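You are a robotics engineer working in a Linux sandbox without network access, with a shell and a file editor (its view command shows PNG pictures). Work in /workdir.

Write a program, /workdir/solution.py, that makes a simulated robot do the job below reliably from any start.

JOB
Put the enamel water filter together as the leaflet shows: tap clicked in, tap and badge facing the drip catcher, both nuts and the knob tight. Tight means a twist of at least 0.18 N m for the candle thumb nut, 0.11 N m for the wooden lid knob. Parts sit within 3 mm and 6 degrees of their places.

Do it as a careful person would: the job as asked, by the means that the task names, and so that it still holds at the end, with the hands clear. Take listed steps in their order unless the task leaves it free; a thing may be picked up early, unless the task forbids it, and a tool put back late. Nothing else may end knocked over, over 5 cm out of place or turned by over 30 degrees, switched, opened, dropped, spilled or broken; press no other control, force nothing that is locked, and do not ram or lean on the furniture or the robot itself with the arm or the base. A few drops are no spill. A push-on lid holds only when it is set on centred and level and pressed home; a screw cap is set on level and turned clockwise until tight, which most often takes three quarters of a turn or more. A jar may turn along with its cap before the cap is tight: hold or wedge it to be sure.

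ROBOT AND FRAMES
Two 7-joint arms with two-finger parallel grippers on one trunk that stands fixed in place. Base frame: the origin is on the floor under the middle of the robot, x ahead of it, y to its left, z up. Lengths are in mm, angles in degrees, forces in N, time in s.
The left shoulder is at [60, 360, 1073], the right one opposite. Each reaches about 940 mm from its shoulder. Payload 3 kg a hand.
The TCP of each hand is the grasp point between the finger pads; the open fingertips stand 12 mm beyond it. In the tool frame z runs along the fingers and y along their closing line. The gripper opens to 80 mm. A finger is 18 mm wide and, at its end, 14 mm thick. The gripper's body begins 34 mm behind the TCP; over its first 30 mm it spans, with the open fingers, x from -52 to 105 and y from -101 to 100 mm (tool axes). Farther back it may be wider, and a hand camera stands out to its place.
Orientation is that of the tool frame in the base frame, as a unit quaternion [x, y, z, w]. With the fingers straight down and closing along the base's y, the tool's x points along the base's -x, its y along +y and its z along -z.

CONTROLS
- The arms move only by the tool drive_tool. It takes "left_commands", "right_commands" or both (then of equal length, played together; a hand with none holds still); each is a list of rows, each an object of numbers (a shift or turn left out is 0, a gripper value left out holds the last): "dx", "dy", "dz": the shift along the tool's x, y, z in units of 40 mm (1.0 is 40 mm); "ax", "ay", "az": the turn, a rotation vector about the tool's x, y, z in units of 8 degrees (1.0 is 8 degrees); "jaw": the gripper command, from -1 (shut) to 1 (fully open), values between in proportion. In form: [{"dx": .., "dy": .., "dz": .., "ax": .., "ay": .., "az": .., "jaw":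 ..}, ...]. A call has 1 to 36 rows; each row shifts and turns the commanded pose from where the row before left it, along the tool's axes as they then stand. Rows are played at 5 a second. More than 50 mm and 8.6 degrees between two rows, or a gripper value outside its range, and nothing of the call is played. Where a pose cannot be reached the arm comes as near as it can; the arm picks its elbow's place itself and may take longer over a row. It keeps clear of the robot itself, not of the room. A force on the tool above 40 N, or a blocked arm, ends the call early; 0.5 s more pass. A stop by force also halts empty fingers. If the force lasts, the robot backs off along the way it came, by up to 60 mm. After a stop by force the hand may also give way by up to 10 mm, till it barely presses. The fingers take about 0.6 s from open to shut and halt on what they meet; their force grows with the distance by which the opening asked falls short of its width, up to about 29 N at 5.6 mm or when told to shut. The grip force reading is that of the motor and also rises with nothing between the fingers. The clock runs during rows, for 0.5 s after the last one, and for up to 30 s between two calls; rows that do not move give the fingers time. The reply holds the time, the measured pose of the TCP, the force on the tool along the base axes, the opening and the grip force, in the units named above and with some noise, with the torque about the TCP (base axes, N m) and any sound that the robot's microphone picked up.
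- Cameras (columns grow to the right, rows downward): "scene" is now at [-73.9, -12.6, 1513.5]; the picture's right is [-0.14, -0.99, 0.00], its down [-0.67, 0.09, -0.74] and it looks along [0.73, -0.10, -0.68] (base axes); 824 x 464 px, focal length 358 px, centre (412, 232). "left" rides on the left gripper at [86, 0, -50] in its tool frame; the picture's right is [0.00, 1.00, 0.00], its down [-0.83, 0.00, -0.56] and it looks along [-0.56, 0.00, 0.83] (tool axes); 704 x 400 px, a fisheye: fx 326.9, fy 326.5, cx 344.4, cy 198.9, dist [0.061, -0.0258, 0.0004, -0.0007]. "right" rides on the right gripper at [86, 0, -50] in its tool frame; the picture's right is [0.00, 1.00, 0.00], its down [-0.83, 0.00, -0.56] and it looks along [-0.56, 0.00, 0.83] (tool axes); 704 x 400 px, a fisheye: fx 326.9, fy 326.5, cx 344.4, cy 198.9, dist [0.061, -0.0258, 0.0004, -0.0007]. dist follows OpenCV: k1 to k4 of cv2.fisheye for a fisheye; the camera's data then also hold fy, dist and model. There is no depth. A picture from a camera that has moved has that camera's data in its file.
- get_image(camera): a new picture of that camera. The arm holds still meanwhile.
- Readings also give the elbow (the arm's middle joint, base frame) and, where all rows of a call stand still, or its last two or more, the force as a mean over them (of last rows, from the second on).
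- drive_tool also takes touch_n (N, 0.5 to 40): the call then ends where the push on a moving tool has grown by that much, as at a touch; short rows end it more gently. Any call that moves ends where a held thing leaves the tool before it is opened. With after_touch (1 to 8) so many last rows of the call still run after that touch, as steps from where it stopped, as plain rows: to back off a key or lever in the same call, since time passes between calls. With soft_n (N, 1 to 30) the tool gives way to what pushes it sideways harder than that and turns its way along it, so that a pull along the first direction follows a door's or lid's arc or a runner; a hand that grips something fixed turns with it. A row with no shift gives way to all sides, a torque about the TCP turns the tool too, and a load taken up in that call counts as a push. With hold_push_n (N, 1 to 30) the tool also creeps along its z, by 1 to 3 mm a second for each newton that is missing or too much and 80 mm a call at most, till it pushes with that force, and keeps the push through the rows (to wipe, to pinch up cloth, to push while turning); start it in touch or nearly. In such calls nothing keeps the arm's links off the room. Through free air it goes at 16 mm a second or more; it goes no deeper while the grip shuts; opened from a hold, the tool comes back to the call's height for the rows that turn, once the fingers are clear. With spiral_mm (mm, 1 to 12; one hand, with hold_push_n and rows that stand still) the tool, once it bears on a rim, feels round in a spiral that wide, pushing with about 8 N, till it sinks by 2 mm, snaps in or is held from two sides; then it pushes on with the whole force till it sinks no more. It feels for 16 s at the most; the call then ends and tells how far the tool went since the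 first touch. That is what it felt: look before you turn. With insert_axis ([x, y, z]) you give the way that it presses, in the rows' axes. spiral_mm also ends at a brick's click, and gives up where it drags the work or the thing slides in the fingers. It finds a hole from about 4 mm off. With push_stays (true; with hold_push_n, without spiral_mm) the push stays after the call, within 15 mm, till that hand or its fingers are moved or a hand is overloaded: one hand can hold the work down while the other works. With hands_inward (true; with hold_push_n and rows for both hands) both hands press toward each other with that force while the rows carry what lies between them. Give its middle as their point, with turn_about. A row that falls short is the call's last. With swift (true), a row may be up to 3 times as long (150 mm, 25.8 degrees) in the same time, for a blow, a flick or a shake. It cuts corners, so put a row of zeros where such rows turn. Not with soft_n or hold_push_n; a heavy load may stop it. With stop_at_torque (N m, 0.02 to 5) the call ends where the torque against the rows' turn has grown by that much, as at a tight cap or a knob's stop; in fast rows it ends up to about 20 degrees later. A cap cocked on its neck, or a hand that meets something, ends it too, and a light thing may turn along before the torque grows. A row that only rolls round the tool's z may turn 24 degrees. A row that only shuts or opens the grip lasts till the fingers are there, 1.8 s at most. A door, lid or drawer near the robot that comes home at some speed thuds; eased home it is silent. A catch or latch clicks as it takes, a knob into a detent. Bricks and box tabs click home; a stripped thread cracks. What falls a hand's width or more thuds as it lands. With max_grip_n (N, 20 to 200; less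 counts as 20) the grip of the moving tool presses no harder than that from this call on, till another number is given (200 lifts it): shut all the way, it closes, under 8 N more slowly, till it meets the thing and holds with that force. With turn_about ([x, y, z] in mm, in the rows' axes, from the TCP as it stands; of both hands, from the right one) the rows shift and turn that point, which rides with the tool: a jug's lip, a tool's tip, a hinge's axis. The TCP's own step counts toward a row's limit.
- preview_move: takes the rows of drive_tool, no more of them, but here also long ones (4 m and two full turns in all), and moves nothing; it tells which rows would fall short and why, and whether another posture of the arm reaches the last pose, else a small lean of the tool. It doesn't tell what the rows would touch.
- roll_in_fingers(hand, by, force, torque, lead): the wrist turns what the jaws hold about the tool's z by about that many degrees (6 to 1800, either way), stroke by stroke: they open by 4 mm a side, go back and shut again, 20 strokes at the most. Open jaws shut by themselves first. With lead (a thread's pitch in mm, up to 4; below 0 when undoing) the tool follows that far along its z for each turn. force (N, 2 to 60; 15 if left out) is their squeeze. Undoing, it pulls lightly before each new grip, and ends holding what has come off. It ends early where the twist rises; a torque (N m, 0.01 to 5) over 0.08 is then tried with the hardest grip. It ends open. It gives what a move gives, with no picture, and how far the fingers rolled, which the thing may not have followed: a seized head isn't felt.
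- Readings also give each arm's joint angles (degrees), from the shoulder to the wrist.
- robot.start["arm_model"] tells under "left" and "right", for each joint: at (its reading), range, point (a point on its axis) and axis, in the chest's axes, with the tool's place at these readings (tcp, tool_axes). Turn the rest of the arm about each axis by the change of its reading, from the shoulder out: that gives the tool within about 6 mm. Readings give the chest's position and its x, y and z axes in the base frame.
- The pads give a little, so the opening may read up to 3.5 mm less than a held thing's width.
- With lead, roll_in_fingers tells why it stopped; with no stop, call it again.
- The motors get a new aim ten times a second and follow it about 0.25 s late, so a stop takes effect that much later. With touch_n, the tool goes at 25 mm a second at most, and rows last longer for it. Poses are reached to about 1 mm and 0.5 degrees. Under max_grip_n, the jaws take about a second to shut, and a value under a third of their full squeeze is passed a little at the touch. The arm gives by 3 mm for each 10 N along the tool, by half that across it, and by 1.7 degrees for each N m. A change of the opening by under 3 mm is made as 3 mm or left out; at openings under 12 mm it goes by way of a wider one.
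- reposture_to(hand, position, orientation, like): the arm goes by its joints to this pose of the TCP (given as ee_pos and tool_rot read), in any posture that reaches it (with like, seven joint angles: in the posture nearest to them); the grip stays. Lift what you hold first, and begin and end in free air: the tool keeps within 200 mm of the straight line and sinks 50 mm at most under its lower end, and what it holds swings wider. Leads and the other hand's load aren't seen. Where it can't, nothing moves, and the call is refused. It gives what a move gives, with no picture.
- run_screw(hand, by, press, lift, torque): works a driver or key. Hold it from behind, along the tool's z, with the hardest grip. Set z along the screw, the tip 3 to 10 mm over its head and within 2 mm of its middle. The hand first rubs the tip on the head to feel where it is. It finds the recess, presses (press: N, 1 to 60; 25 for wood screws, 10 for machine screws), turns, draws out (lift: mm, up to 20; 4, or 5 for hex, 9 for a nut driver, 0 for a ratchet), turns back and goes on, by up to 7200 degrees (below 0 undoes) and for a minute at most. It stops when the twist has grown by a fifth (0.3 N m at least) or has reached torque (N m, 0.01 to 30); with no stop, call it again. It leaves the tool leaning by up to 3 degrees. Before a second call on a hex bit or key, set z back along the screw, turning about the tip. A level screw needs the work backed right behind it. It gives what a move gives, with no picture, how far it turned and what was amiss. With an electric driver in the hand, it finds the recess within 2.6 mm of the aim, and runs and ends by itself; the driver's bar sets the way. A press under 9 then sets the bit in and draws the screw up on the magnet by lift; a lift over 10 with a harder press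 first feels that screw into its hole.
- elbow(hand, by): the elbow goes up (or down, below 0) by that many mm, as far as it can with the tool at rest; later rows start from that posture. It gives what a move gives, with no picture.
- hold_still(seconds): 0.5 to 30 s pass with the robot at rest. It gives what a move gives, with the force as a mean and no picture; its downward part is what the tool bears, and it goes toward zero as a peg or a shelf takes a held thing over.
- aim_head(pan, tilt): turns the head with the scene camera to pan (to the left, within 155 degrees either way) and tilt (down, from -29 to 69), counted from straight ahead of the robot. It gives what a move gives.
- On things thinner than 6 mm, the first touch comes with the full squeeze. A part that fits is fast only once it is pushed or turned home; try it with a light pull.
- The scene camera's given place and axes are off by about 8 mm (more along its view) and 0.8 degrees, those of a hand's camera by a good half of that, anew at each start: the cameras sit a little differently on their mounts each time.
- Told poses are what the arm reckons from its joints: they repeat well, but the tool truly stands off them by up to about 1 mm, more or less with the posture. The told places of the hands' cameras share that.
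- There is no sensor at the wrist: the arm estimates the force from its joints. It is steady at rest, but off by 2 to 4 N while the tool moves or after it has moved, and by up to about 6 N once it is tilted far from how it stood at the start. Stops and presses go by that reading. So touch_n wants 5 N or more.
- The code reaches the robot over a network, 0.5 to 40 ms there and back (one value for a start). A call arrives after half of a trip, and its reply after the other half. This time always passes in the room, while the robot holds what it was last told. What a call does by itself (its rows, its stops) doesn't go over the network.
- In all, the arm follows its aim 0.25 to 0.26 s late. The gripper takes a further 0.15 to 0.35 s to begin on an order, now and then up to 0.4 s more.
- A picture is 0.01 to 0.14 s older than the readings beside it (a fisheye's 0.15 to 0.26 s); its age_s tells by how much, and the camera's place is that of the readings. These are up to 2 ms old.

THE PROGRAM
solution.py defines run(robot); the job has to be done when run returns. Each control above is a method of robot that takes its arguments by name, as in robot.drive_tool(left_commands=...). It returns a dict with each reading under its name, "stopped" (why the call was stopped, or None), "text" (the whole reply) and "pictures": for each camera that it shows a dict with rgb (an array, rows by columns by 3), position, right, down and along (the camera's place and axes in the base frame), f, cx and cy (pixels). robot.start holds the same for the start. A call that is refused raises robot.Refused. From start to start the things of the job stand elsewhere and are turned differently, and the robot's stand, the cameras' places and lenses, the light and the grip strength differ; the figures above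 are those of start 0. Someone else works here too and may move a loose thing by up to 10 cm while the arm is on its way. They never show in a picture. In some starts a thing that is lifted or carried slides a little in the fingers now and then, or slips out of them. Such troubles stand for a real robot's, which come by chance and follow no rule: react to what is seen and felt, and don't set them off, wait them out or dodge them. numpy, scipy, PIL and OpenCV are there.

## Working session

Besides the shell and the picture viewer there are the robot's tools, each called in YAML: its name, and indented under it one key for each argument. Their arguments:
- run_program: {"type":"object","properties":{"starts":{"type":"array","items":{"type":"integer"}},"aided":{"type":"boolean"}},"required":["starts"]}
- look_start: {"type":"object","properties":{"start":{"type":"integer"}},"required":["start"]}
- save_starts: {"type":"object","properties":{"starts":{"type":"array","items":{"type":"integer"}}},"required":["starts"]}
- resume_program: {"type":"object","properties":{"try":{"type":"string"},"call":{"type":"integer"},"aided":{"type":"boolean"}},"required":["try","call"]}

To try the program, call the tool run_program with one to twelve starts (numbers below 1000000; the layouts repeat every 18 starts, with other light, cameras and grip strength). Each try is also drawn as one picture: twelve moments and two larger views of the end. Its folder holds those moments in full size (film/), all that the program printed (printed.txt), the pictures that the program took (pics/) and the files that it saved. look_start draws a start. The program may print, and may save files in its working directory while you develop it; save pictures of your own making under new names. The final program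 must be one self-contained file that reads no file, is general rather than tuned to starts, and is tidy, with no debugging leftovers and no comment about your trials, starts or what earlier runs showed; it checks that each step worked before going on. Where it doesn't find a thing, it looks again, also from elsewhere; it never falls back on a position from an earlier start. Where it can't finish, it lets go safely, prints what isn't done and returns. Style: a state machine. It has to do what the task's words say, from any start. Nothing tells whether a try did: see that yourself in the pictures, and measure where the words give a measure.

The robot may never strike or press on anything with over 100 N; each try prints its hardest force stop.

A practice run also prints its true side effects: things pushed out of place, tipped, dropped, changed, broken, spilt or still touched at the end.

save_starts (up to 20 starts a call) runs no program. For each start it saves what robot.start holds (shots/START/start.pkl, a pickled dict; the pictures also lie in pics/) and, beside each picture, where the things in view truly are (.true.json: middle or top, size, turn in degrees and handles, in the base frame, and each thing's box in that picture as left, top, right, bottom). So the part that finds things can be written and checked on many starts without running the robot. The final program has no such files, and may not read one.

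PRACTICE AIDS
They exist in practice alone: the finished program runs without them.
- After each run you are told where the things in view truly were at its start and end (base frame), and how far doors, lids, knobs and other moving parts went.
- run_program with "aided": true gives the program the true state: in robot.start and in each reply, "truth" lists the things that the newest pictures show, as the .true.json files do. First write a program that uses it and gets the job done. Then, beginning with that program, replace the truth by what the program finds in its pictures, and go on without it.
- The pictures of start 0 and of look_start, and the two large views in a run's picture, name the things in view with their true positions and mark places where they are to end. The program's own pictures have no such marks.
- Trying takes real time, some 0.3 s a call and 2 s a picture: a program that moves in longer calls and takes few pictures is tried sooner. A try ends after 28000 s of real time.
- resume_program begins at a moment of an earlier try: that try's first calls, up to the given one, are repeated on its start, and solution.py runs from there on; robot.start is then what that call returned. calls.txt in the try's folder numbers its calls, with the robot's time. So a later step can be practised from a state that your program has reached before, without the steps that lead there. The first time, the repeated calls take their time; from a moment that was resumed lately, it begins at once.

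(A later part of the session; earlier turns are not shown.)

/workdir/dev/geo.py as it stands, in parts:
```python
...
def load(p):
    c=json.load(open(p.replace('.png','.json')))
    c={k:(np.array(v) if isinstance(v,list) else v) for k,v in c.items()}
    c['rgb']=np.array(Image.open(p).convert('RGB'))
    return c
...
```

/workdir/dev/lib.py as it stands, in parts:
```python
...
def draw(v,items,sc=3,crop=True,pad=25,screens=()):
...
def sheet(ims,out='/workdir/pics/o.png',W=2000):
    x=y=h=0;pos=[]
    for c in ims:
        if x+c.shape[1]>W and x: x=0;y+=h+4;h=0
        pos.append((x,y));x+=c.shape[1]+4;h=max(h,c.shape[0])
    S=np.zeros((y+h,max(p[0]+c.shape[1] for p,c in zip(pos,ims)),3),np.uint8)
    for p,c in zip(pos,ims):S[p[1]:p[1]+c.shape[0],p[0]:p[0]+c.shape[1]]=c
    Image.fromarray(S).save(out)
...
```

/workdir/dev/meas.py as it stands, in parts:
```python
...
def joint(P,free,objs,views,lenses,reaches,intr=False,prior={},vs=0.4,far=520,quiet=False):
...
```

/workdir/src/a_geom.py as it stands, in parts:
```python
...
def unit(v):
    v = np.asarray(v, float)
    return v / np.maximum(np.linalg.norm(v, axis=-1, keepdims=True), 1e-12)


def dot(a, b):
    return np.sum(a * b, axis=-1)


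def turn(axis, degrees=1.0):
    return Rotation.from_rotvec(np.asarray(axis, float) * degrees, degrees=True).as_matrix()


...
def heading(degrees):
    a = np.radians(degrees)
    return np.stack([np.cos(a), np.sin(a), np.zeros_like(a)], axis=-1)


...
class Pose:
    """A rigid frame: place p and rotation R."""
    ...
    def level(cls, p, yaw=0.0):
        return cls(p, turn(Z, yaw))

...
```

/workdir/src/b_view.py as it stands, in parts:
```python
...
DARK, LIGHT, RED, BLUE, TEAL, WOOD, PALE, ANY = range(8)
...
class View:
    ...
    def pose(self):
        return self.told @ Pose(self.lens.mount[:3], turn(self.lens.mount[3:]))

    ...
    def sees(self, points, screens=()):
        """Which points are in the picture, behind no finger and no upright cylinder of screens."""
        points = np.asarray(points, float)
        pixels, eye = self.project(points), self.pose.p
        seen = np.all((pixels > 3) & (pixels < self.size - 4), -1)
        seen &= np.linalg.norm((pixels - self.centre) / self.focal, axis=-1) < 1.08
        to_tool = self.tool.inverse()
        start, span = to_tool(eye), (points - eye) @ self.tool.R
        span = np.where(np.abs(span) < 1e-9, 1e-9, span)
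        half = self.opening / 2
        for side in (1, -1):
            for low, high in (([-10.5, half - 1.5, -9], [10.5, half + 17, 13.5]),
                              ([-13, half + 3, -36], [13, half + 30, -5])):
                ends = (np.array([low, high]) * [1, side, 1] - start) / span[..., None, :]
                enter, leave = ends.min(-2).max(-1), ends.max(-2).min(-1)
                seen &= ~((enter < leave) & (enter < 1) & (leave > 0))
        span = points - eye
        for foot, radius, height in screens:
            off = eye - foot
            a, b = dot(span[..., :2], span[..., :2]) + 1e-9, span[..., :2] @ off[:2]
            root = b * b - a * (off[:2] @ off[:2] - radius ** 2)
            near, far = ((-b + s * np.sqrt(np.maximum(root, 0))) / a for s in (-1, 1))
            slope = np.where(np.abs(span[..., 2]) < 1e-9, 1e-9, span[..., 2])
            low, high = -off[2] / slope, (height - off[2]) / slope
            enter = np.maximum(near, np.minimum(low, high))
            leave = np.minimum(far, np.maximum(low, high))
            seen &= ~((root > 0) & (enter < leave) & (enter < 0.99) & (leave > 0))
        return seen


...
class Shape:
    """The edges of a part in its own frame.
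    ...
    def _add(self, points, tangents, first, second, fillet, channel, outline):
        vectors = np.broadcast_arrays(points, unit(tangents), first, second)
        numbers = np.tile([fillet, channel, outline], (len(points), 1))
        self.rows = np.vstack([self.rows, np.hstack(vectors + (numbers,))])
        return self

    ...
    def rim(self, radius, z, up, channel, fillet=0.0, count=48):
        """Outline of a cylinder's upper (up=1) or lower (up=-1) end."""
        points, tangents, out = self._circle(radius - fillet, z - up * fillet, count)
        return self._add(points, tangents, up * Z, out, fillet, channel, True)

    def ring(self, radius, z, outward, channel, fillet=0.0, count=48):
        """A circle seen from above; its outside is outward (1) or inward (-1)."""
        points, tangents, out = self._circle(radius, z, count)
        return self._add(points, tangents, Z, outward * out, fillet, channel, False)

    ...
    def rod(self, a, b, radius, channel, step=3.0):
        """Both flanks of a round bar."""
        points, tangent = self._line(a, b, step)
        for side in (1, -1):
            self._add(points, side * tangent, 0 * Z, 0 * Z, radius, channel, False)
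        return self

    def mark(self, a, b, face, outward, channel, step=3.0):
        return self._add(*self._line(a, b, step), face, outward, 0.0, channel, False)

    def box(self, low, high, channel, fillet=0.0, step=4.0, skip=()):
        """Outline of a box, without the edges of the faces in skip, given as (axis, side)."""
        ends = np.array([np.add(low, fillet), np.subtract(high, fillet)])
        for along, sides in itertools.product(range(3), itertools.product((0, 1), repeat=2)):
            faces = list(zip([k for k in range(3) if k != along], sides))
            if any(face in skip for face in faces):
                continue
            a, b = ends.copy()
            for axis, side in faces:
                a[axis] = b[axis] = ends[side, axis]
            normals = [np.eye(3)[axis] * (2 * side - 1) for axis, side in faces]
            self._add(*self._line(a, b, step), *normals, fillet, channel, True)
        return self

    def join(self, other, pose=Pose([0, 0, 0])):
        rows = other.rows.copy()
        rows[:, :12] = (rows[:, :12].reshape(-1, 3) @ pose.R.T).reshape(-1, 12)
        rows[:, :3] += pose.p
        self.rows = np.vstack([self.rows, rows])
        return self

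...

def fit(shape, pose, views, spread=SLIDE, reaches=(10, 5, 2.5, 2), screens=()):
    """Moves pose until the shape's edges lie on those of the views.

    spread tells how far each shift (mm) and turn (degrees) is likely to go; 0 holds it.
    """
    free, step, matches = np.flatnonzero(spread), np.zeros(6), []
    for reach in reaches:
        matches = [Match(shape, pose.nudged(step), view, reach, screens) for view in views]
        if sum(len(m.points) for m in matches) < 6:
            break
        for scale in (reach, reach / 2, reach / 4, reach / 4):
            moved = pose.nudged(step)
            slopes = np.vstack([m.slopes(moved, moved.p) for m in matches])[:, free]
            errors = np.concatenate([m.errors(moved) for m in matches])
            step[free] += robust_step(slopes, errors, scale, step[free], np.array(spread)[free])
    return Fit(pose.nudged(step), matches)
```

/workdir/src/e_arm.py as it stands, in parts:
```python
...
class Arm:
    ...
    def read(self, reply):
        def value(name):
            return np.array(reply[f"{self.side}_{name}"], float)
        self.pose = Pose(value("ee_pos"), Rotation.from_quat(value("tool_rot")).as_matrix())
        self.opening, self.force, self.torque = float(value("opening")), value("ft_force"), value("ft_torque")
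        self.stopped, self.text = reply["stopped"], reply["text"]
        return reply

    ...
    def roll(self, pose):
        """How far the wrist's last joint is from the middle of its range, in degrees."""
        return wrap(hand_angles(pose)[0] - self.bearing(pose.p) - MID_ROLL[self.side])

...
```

View /workdir/pics/o.png

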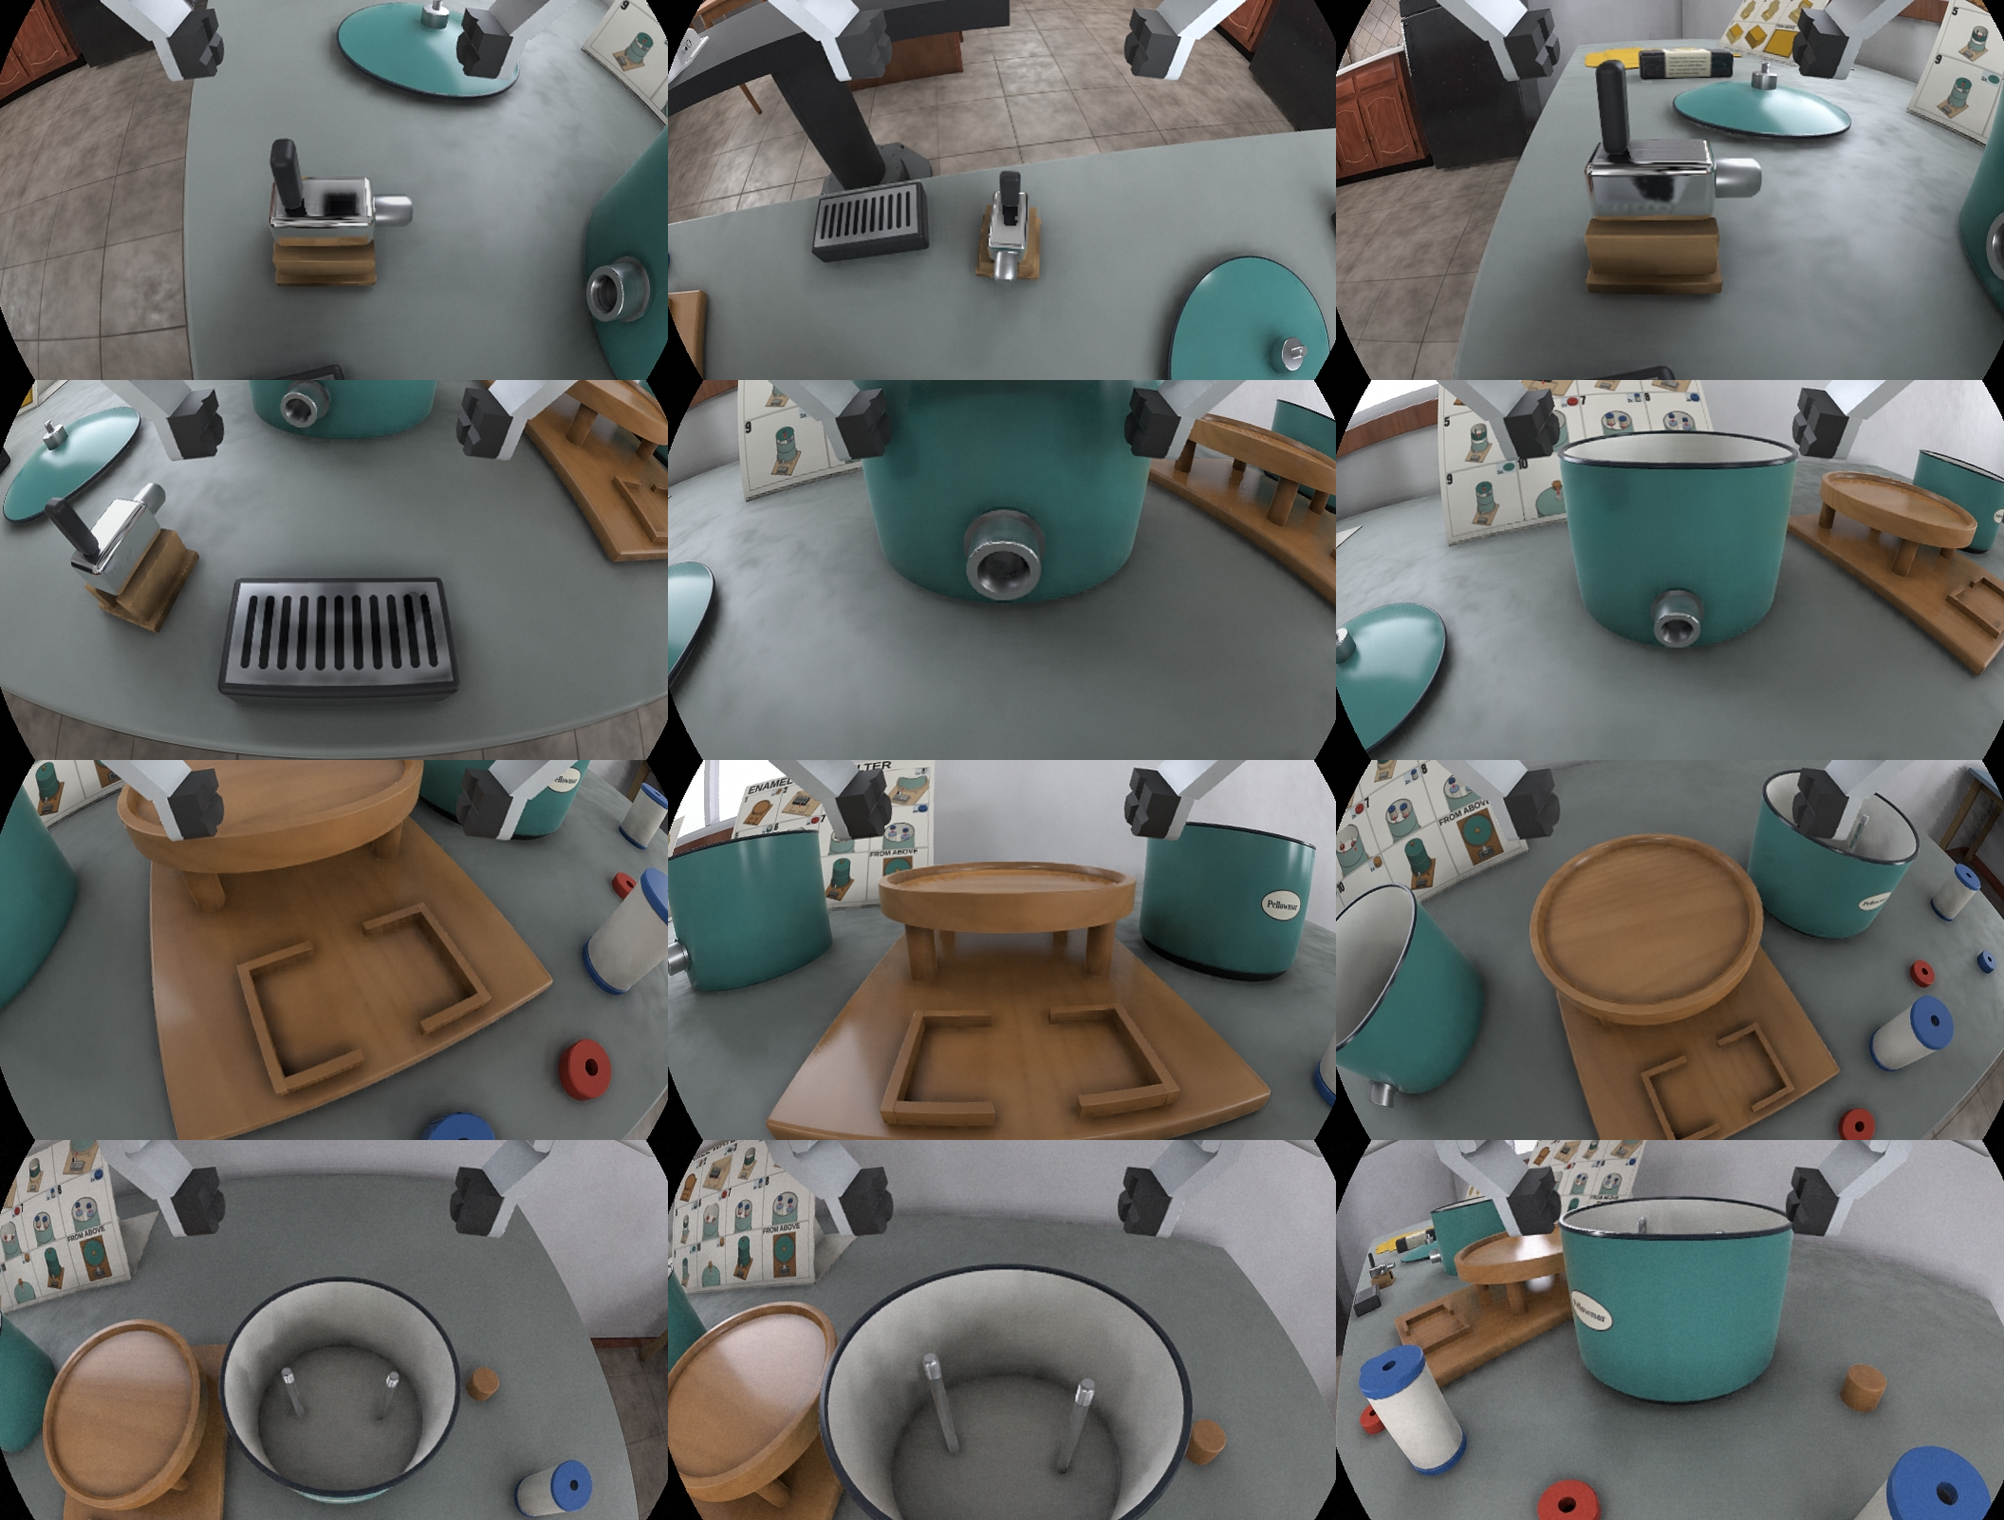

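```bash
cd /workdir; python3 - <<'EOF'
import re
s=open('src/b_view.py').read()
a=s.index("        span = points - eye\n        for foot"); b=s.index("        return seen\n")
s=s[:a]+'''        span = points - eye
        rise = np.where(np.abs(span[..., 2]) < 1e-9, 1e-9, span[..., 2])
        for foot, radius, height in screens:
            off = eye - foot
            a, b = dot(span[..., :2], span[..., :2]) + 1e-9, span[..., :2] @ off[:2]
            root = b * b - a * (off[:2] @ off[:2] - radius ** 2)
            near, far = ((-b + s * np.sqrt(np.maximum(root, 0))) / a for s in (-1, 1))
            floor = -off[2] / rise
            hidden = (near < floor) & (floor < far) & (0 < floor) & (floor < 0.99)
            for share in (near, far):
                hidden |= (np.abs(off[2] + share * rise - height / 2) < height / 2) & (0 < share) & (share < 0.99)
            seen &= ~(hidden & (root > 0))
'''+s[b:]
s=s.replace("behind no finger and no upright cylinder of screens.","behind no finger and no cup (foot, radius, height).")
s=s.replace('''    def box(self, low''','''    def loop(self, points, faces, channel):
        """A closed mark through points that run anticlockwise as seen from the faces' side."""
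        tangents = np.roll(points, -1, 0) - np.roll(points, 1, 0)
        return self._add(points, tangents, faces, unit(np.cross(tangents, faces)), 0.0, channel, False)

    def box(self, low''')
s=s.replace("def fit(shape, pose, views","def fit(shape, pose, views")
open('src/b_view.py','w').write(s)
EOF
cat > dev/m3.py <<'EOF'
from meas import *
P0,LL,LR,VL,VR=pickle.load(open('m1.pkl','rb'))
V={os.path.basename(v.name)[:3]:v for v in VL[1:]+VR[1:]}
for v in V.values(): v.told0=v.told; v.off=np.zeros(6); v.base=(v.focal.copy(),v.centre.copy(),v.dist.copy())
OUT=Pose([0,0,0],turn(Y,-90))   # z -> -x
def stand(P):
    s=Shape().box([-P['bx'],-P['by'],0],[P['bx'],P['by'],P['bz']],WOOD,P['bf'],step=8,skip=[(0,1)])
    seat=Shape().rim(P['sR'],P['sZ'],1,WOOD,P['sf'],64).ring(P['sI'],P['sZ'],-1,LIGHT,count=64)
    s.join(seat,Pose([P['sx'],0,0]))
    for side in (1,-1):
        y=side*P['fy']; x0,x1=P['fx']-P['fw'],P['fx']+P['fw']
        s.mark([x0,y,P['fz']],[x1,y,P['fz']],Z,-side*Y,LIGHT,step=6)
        for x,o in ((x0,X),(x1,-X)): s.mark([x,y,P['fz']],[x,side*15,P['fz']],Z,o,LIGHT,step=6)
    return s
def catcher(P):
    s=Shape().box([-P['cw'],-P['cl'],P['c0']],[P['cw'],P['cl'],P['ch']],DARK,P['cf'])
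    return s
def socket(P):
    s=Shape().ring(P['oR'],P['oX'],1,ANY,count=24).ring(P['oI'],P['oX'],-1,ANY,count=24).rod([0,0,88],[0,0,P['oX']-2],P['oR'],PALE,step=2)
    return Shape().join(s,Pose([0,0,P['oZ']],OUT.R))
def badge(P):
    t=np.radians(np.arange(36)*10.)
    out=heading(180+np.degrees(P['bA']*np.cos(t)/P['bR']))
    return Shape().loop(out*P['bR']+np.outer(P['bZ']+P['bB']*np.sin(t),Z),out,PALE)
def rods(P):
    s=Shape()
    for y in (P['rY'],-P['rY']): s.rod([0,y,50],[0,y,106],P['rR'],ANY,step=4).join(Shape().rim(P['rR'],P['rZ'],1,ANY,1,count=12),Pose([0,y,0]))
    return s
def tap(P):
    s=Shape().box([P['x0'],-P['w'],P['z0']],[P['x1'],P['w'],P['z1']],ANY,P['tf'],step=3,skip=[(2,0)])
    s.box([P['lx']-P['lw'],-P['ly'],50],[P['lx']+P['lw'],P['ly'],P['lz']],DARK,P['lf'],step=3,skip=[(2,0)])
    st=Shape().rod([0,0,15],[0,0,29],P['tR'],ANY,step=2).rim(P['tR'],P['tX'],1,ANY,2,count=16)
    return s.join(st,Pose([0,0,P['tZ']],turn(Y,90)))
def rest(P):
    s=Shape().box([P['r0'],-P['rw'],0],[P['r1'],P['rw'],P['rh']],WOOD,0.5,step=3)
    return s
def run(name,f,P,pose,free,views,screens=(),reaches=(6,4,3,2),prior={},sc=2):
    g=lambda P:(f(P),pose(P)); g.screens=screens
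    vs=[V[n] for n in views]
    joint(P,free,{name:g},vs,[],reaches,vs=0.15,prior=prior)
    return [draw(v,[g(P)],sc,screens=screens) for v in vs]
if __name__=='__main__':
    ims=[]
    P=dict(bx=142.5,by=100,bz=14,bf=1.5,sR=92.5,sZ=74,sf=1.5,sI=86,sx=43,fx=-103,fw=27,fy=47.4,fz=20,x=769,y=41,a=3)
    sc=[(np.array([812,43,730+55]),90,16),(np.array([817,308,730]),81.5,116),(np.array([833,-172,730]),81.5,116)]
    ims+=run('stand',stand,P,lambda P:Pose.level([P['x'],P['y'],730],P['a']),[k for k in P if k not in('bx',)],['071','075','080','087','057'],sc,sc=1)
    P=dict(cw=25,cl=45,c0=0,ch=22,cf=2,x=574,y=310,a=1)
    ims+=run('catcher',catcher,P,lambda P:Pose.level([P['x'],P['y'],730],P['a']),list(P),['038','019','009','004'])
    sheet(ims)
EOF
cd dev; python3 m3.py
```

```text
Traceback (most recent call last):
  File "/workdir/dev/m3.py", line 46, in <module>
    ims+=run('stand',stand,P,lambda P:Pose.level([P['x'],P['y'],730],P['a']),[k for k in P if k not in('bx',)],['071','075','080','087','057'],sc,sc=1)
         ~~~^^^^^^^^^^^^^^^^^^^^^^^^^^^^^^^^^^^^^^^^^^^^^^^^^^^^^^^^^^^^^^^^^^^^^^^^^^^^^^^^^^^^^^^^^^^^^^^^^^^^^^^^^^^^^^^^^^^^^^^^^^^^^^^^^^^^^^^^^^^
  File "/workdir/dev/m3.py", line 40, in run
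    joint(P,free,{name:g},vs,[],reaches,vs=0.15,prior=prior)
    ~~~~~^^^^^^^^^^^^^^^^^^^^^^^^^^^^^^^^^^^^^^^^^^^^^^^^^^^
  File "/workdir/dev/meas.py", line 39, in joint
    v=m.view; m.points=allpts(s,p.inverse()(v.pose.p))[m.idx]; e=m.errors(p); S=m.slopes(p,v.pose.p)
                       ~~~~~~~~~~~~~~~~~~~~~~~~~~~~~~~^^^^^^^
IndexError: index 354 is out of bounds for axis 0 with size 354
```

View /workdir/pics/o.png

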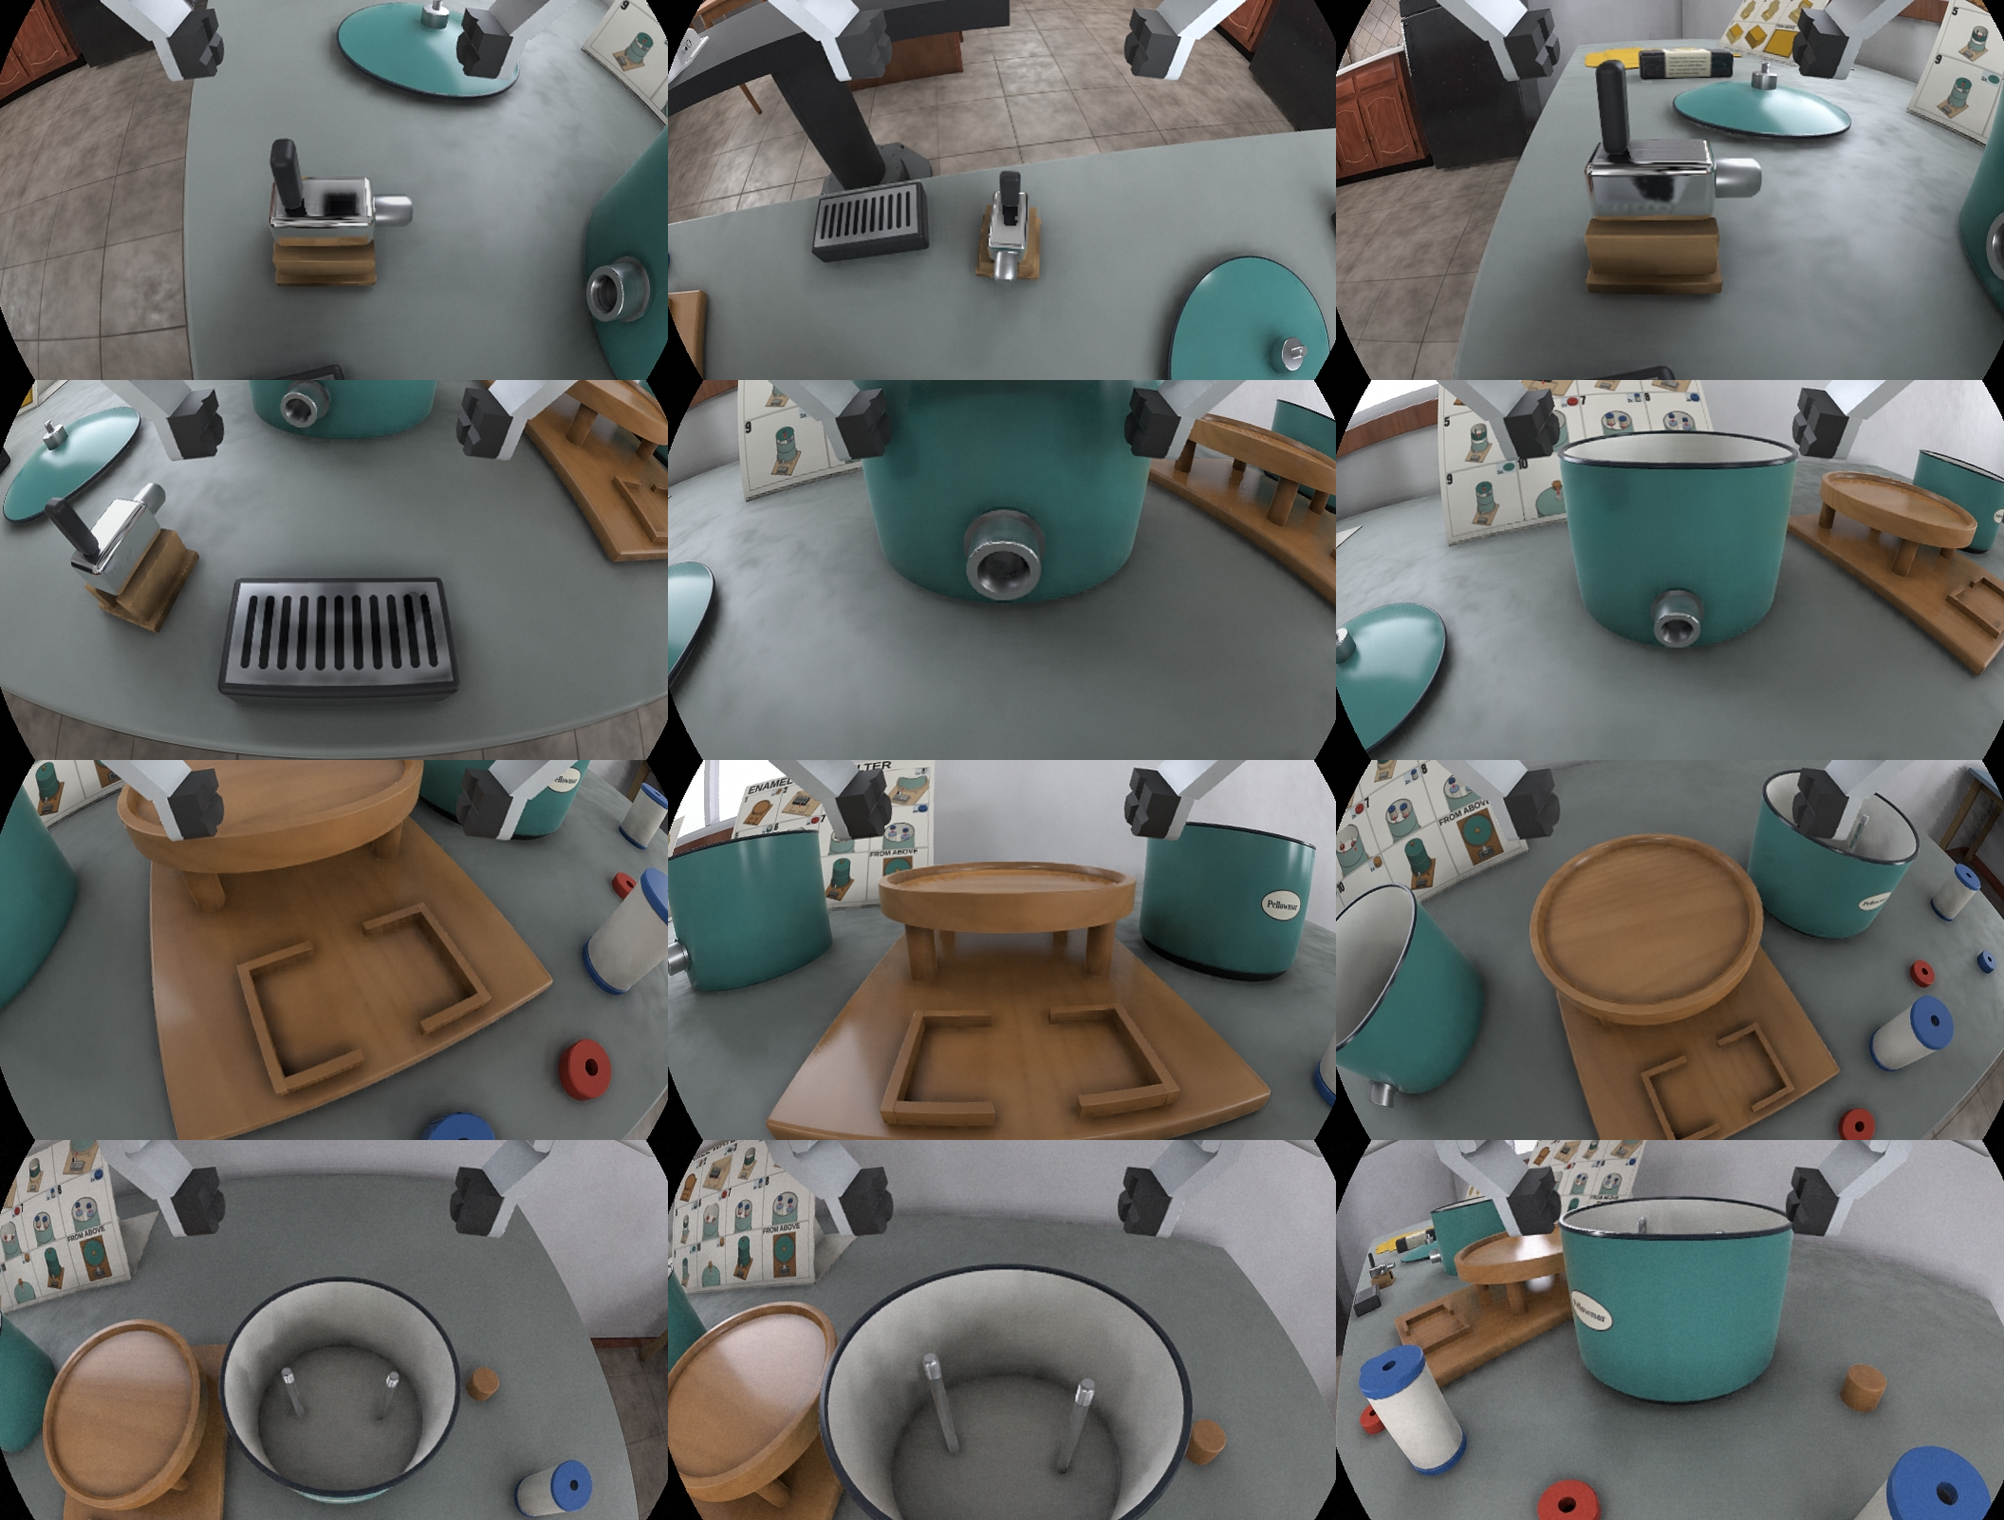

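```bash
cd /workdir/dev; python3 - <<'EOF'
s=open('m3.py').read()
s=s.replace("OUT=Pose","""CN={'l':[],'i':0}
def _line(a,b,step):
    a,b=np.array(a,float),np.array(b,float)
    if CN['i']>=len(CN['l']): CN['l'].append(max(2,round(np.linalg.norm(b-a)/step)))
    count=CN['l'][CN['i']]; CN['i']+=1
    return a+np.outer((np.arange(count)+0.5)/count,b-a),b-a
Shape._line=staticmethod(_line)
OUT=Pose""",1)
s=s.replace("    g=lambda P:(f(P),pose(P)); g.screens=screens","""    CN['l']=[]
    def g(P): CN['i']=0; return f(P),pose(P)
    g.screens=screens""")
open('m3.py','w').write(s)
EOF
rm ../pics/o.png; python3 m3.py
```

```text
  stand 071:186/0.18 075:122/0.25 080:152/0.74 087:122/0.19 057:189/0.26
{'by': 100.33, 'bz': 15.71, 'bf': 6.23, 'sR': 97.3, 'sZ': 73.62, 'sf': 1.33, 'sI': 90.49, 'sx': 42.8, 'fx': -102.71, 'fw': 26.46, 'fy': 46.88, 'fz': 20.66, 'x': 768.66, 'y': 40.83, 'a': 3.4}
[]
  catcher 038:68/0.23 019:76/0.20 009:76/0.14 004:76/0.11
{'cw': 24.67, 'cl': 44.54, 'c0': -0.04, 'ch': 21.62, 'cf': 2.11, 'x': 573.2, 'y': 310.13, 'a': 0.5}
[]
```

View /workdir/pics/o.png

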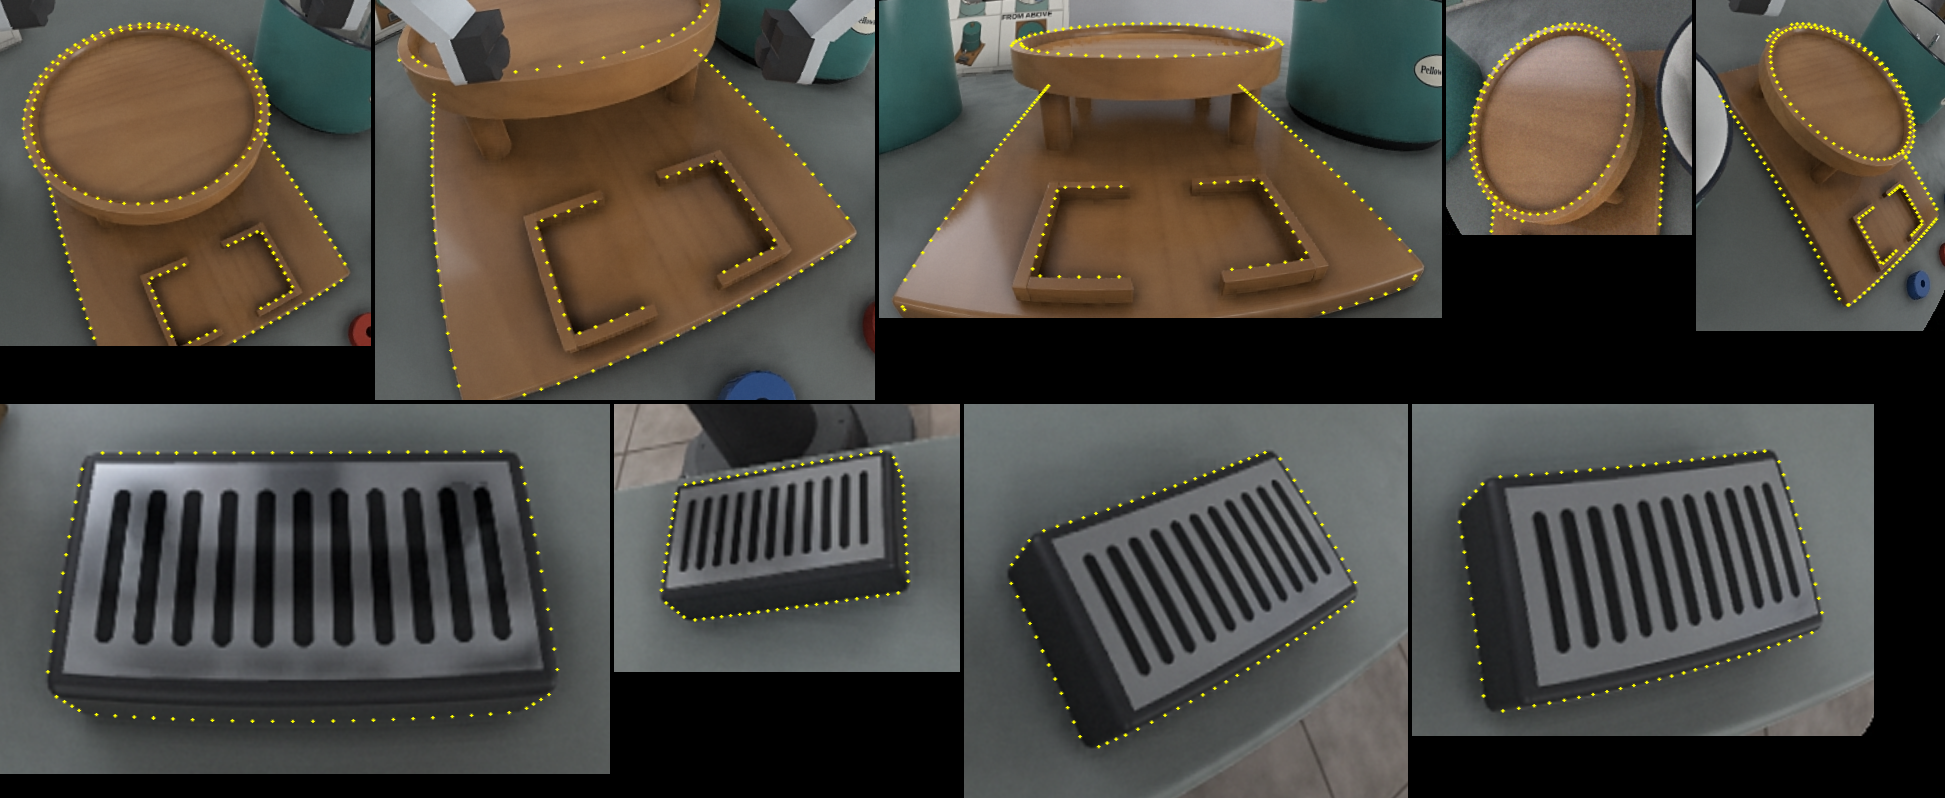

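```bash
cd /workdir/dev; cat > m4.py <<'EOF'
from m3 import *
ims=[]
lv=lambda P:Pose.level([P['x'],P['y'],730],P['a'])
P=dict(bx=142.5,by=100,bz=14,bf=2.5,sR=97.3,sZ=74,sf=1.5,sI=90.5,sx=42.5,fx=-102.7,fw=26.5,fy=47,fz=20.5,x=768.6,y=41,a=3.4)
sc=[(np.array([811,43,730+55]),95,16),(np.array([817,308,730]),81.5,116),(np.array([833,-172,730]),81.5,116)]
run('stand',stand,P,lv,[k for k in P if k not in('bx','bz')],['071','075','087','057','004','009'],sc,sc=1,reaches=(3,2,2))
def plate(P):
    s=catcher(P)
    for a,b,o in (([-1,-1],[1,-1],-Y),([-1,1],[1,1],Y),([-1,-1],[-1,1],-X),([1,-1],[1,1],X)):
        s.mark([a[0]*P['pw'],a[1]*P['pl'],P['pz']],[b[0]*P['pw'],b[1]*P['pl'],P['pz']],Z,o,LIGHT,4)
    return s
P=dict(cw=24.7,cl=44.6,c0=0,ch=21.7,cf=2,x=573.2,y=310.1,a=.5,pw=22,pl=42,pz=22)
run('catcher',plate,P,lv,list(P),['038','019','009','004'],reaches=(3,2,2))
P=dict(oR=12,oX=105,oI=9,oZ=34.5,x=P0['tx'],y=P0['ty'],a=-16)
ims+=run('socket',socket,P,lv,['oR','oX','oI','oZ','a'],['061','066','038','014','009','057'],sc[1:],sc=3)
P=dict(bA=24,bB=11,bR=84,bZ=68,x=P0['hx'],y=P0['hy'],a=-2)
ims+=run('badge',badge,P,lv,['bA','bB','bZ','bR','a'],['080','097','071','057'],sc[1:],reaches=(12,8,4,3,2),sc=3)
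P=dict(rY=39.5,rR=4,rZ=108,x=P0['hx'],y=P0['hy'],a=-2)
ims+=run('rods',rods,P,lv,['rY','rR','rZ','a'],['087','092'],sc[1:],sc=2)
P=dict(x0=-29.5,x1=13,w=12,z0=24,z1=45,tf=3,lx=-20,lw=4,ly=7,lz=75,lf=3,tR=8,tX=32,tZ=34,x=615,y=412,a=-14)
ims+=run('tap',tap,P,lv,[k for k in P if k not in('x','z0')],['014','019','033','038','009','004'],sc=3,reaches=(8,5,4,3,2))
P=dict(r0=-32,r1=15,rw=22,rh=4,x=615,y=P['y'],a=P['a'])
ims+=run('rest',rest,P,lv,['r0','r1','rw','rh'],['014','019','033','038','009','004'],sc=2)
sheet(ims)
EOF
rm ../pics/o.png; python3 m4.py
```

```text
  stand 071:185/0.20 075:120/0.46 087:119/0.18 057:186/0.23 004:25/0.91 009:55/0.63
{'by': 101.04, 'bf': 6.2, 'sR': 97.22, 'sZ': 73.8, 'sf': 1.37, 'sI': 90.46, 'sx': 42.83, 'fx': -102.52, 'fw': 26.42, 'fy': 46.56, 'fz': 20.44, 'x': 768.63, 'y': 40.48, 'a': 3.5}
[]
  catcher 038:124/0.15 019:136/0.16 009:136/0.15 004:136/0.12
{'cw': 24.81, 'cl': 44.76, 'c0': -0.23, 'ch': 21.79, 'cf': 2.91, 'x': 573.33, 'y': 310.09, 'a': 0.58, 'pw': 21.02, 'pl': 40.98, 'pz': 22.09}
[]
  socket 061:57/0.56 066:56/0.53 038:59/0.44 014:61/0.33 009:56/0.33 057:10/0.80
{'oR': 12.92, 'oX': 104.38, 'oI': 8.83, 'oZ': 34.05, 'a': -16.33}
[]
  badge 080:36/0.06 097:36/0.08 071:36/0.08
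{'bA': 23.49, 'bB': 11.31, 'bZ': 67.69, 'bR': 85.38, 'a': -2.12}
[]
  rods 087:63/0.34 092:63/0.22
{'rY': 38.96, 'rR': 3.89, 'rZ': 108.69, 'a': -2.43}
[]
  tap  014:66/0.36 019:67/0.58 033:61/0.47 038:58/0.48 009:75/0.31 004:60/0.44
{'x0': -29.69, 'x1': 10.05, 'w': 10.4, 'z1': 43.82, 'tf': -0.24, 'lx': -20.42, 'lw': 4.05, 'ly': 5.71, 'lz': 75.14, 'lf': 3.26, 'tR': 6.77, 'tX': 27.68, 'tZ': 34.33, 'y': 411.77, 'a': -13.94}
[]
  rest 014:33/0.52 019:44/0.23 033:42/0.36 038:37/0.31 009:49/0.27 004:36/0.25
{'r0': -33.26, 'r1': 14.99, 'rw': 22.18, 'rh': 3.23}
[]
```

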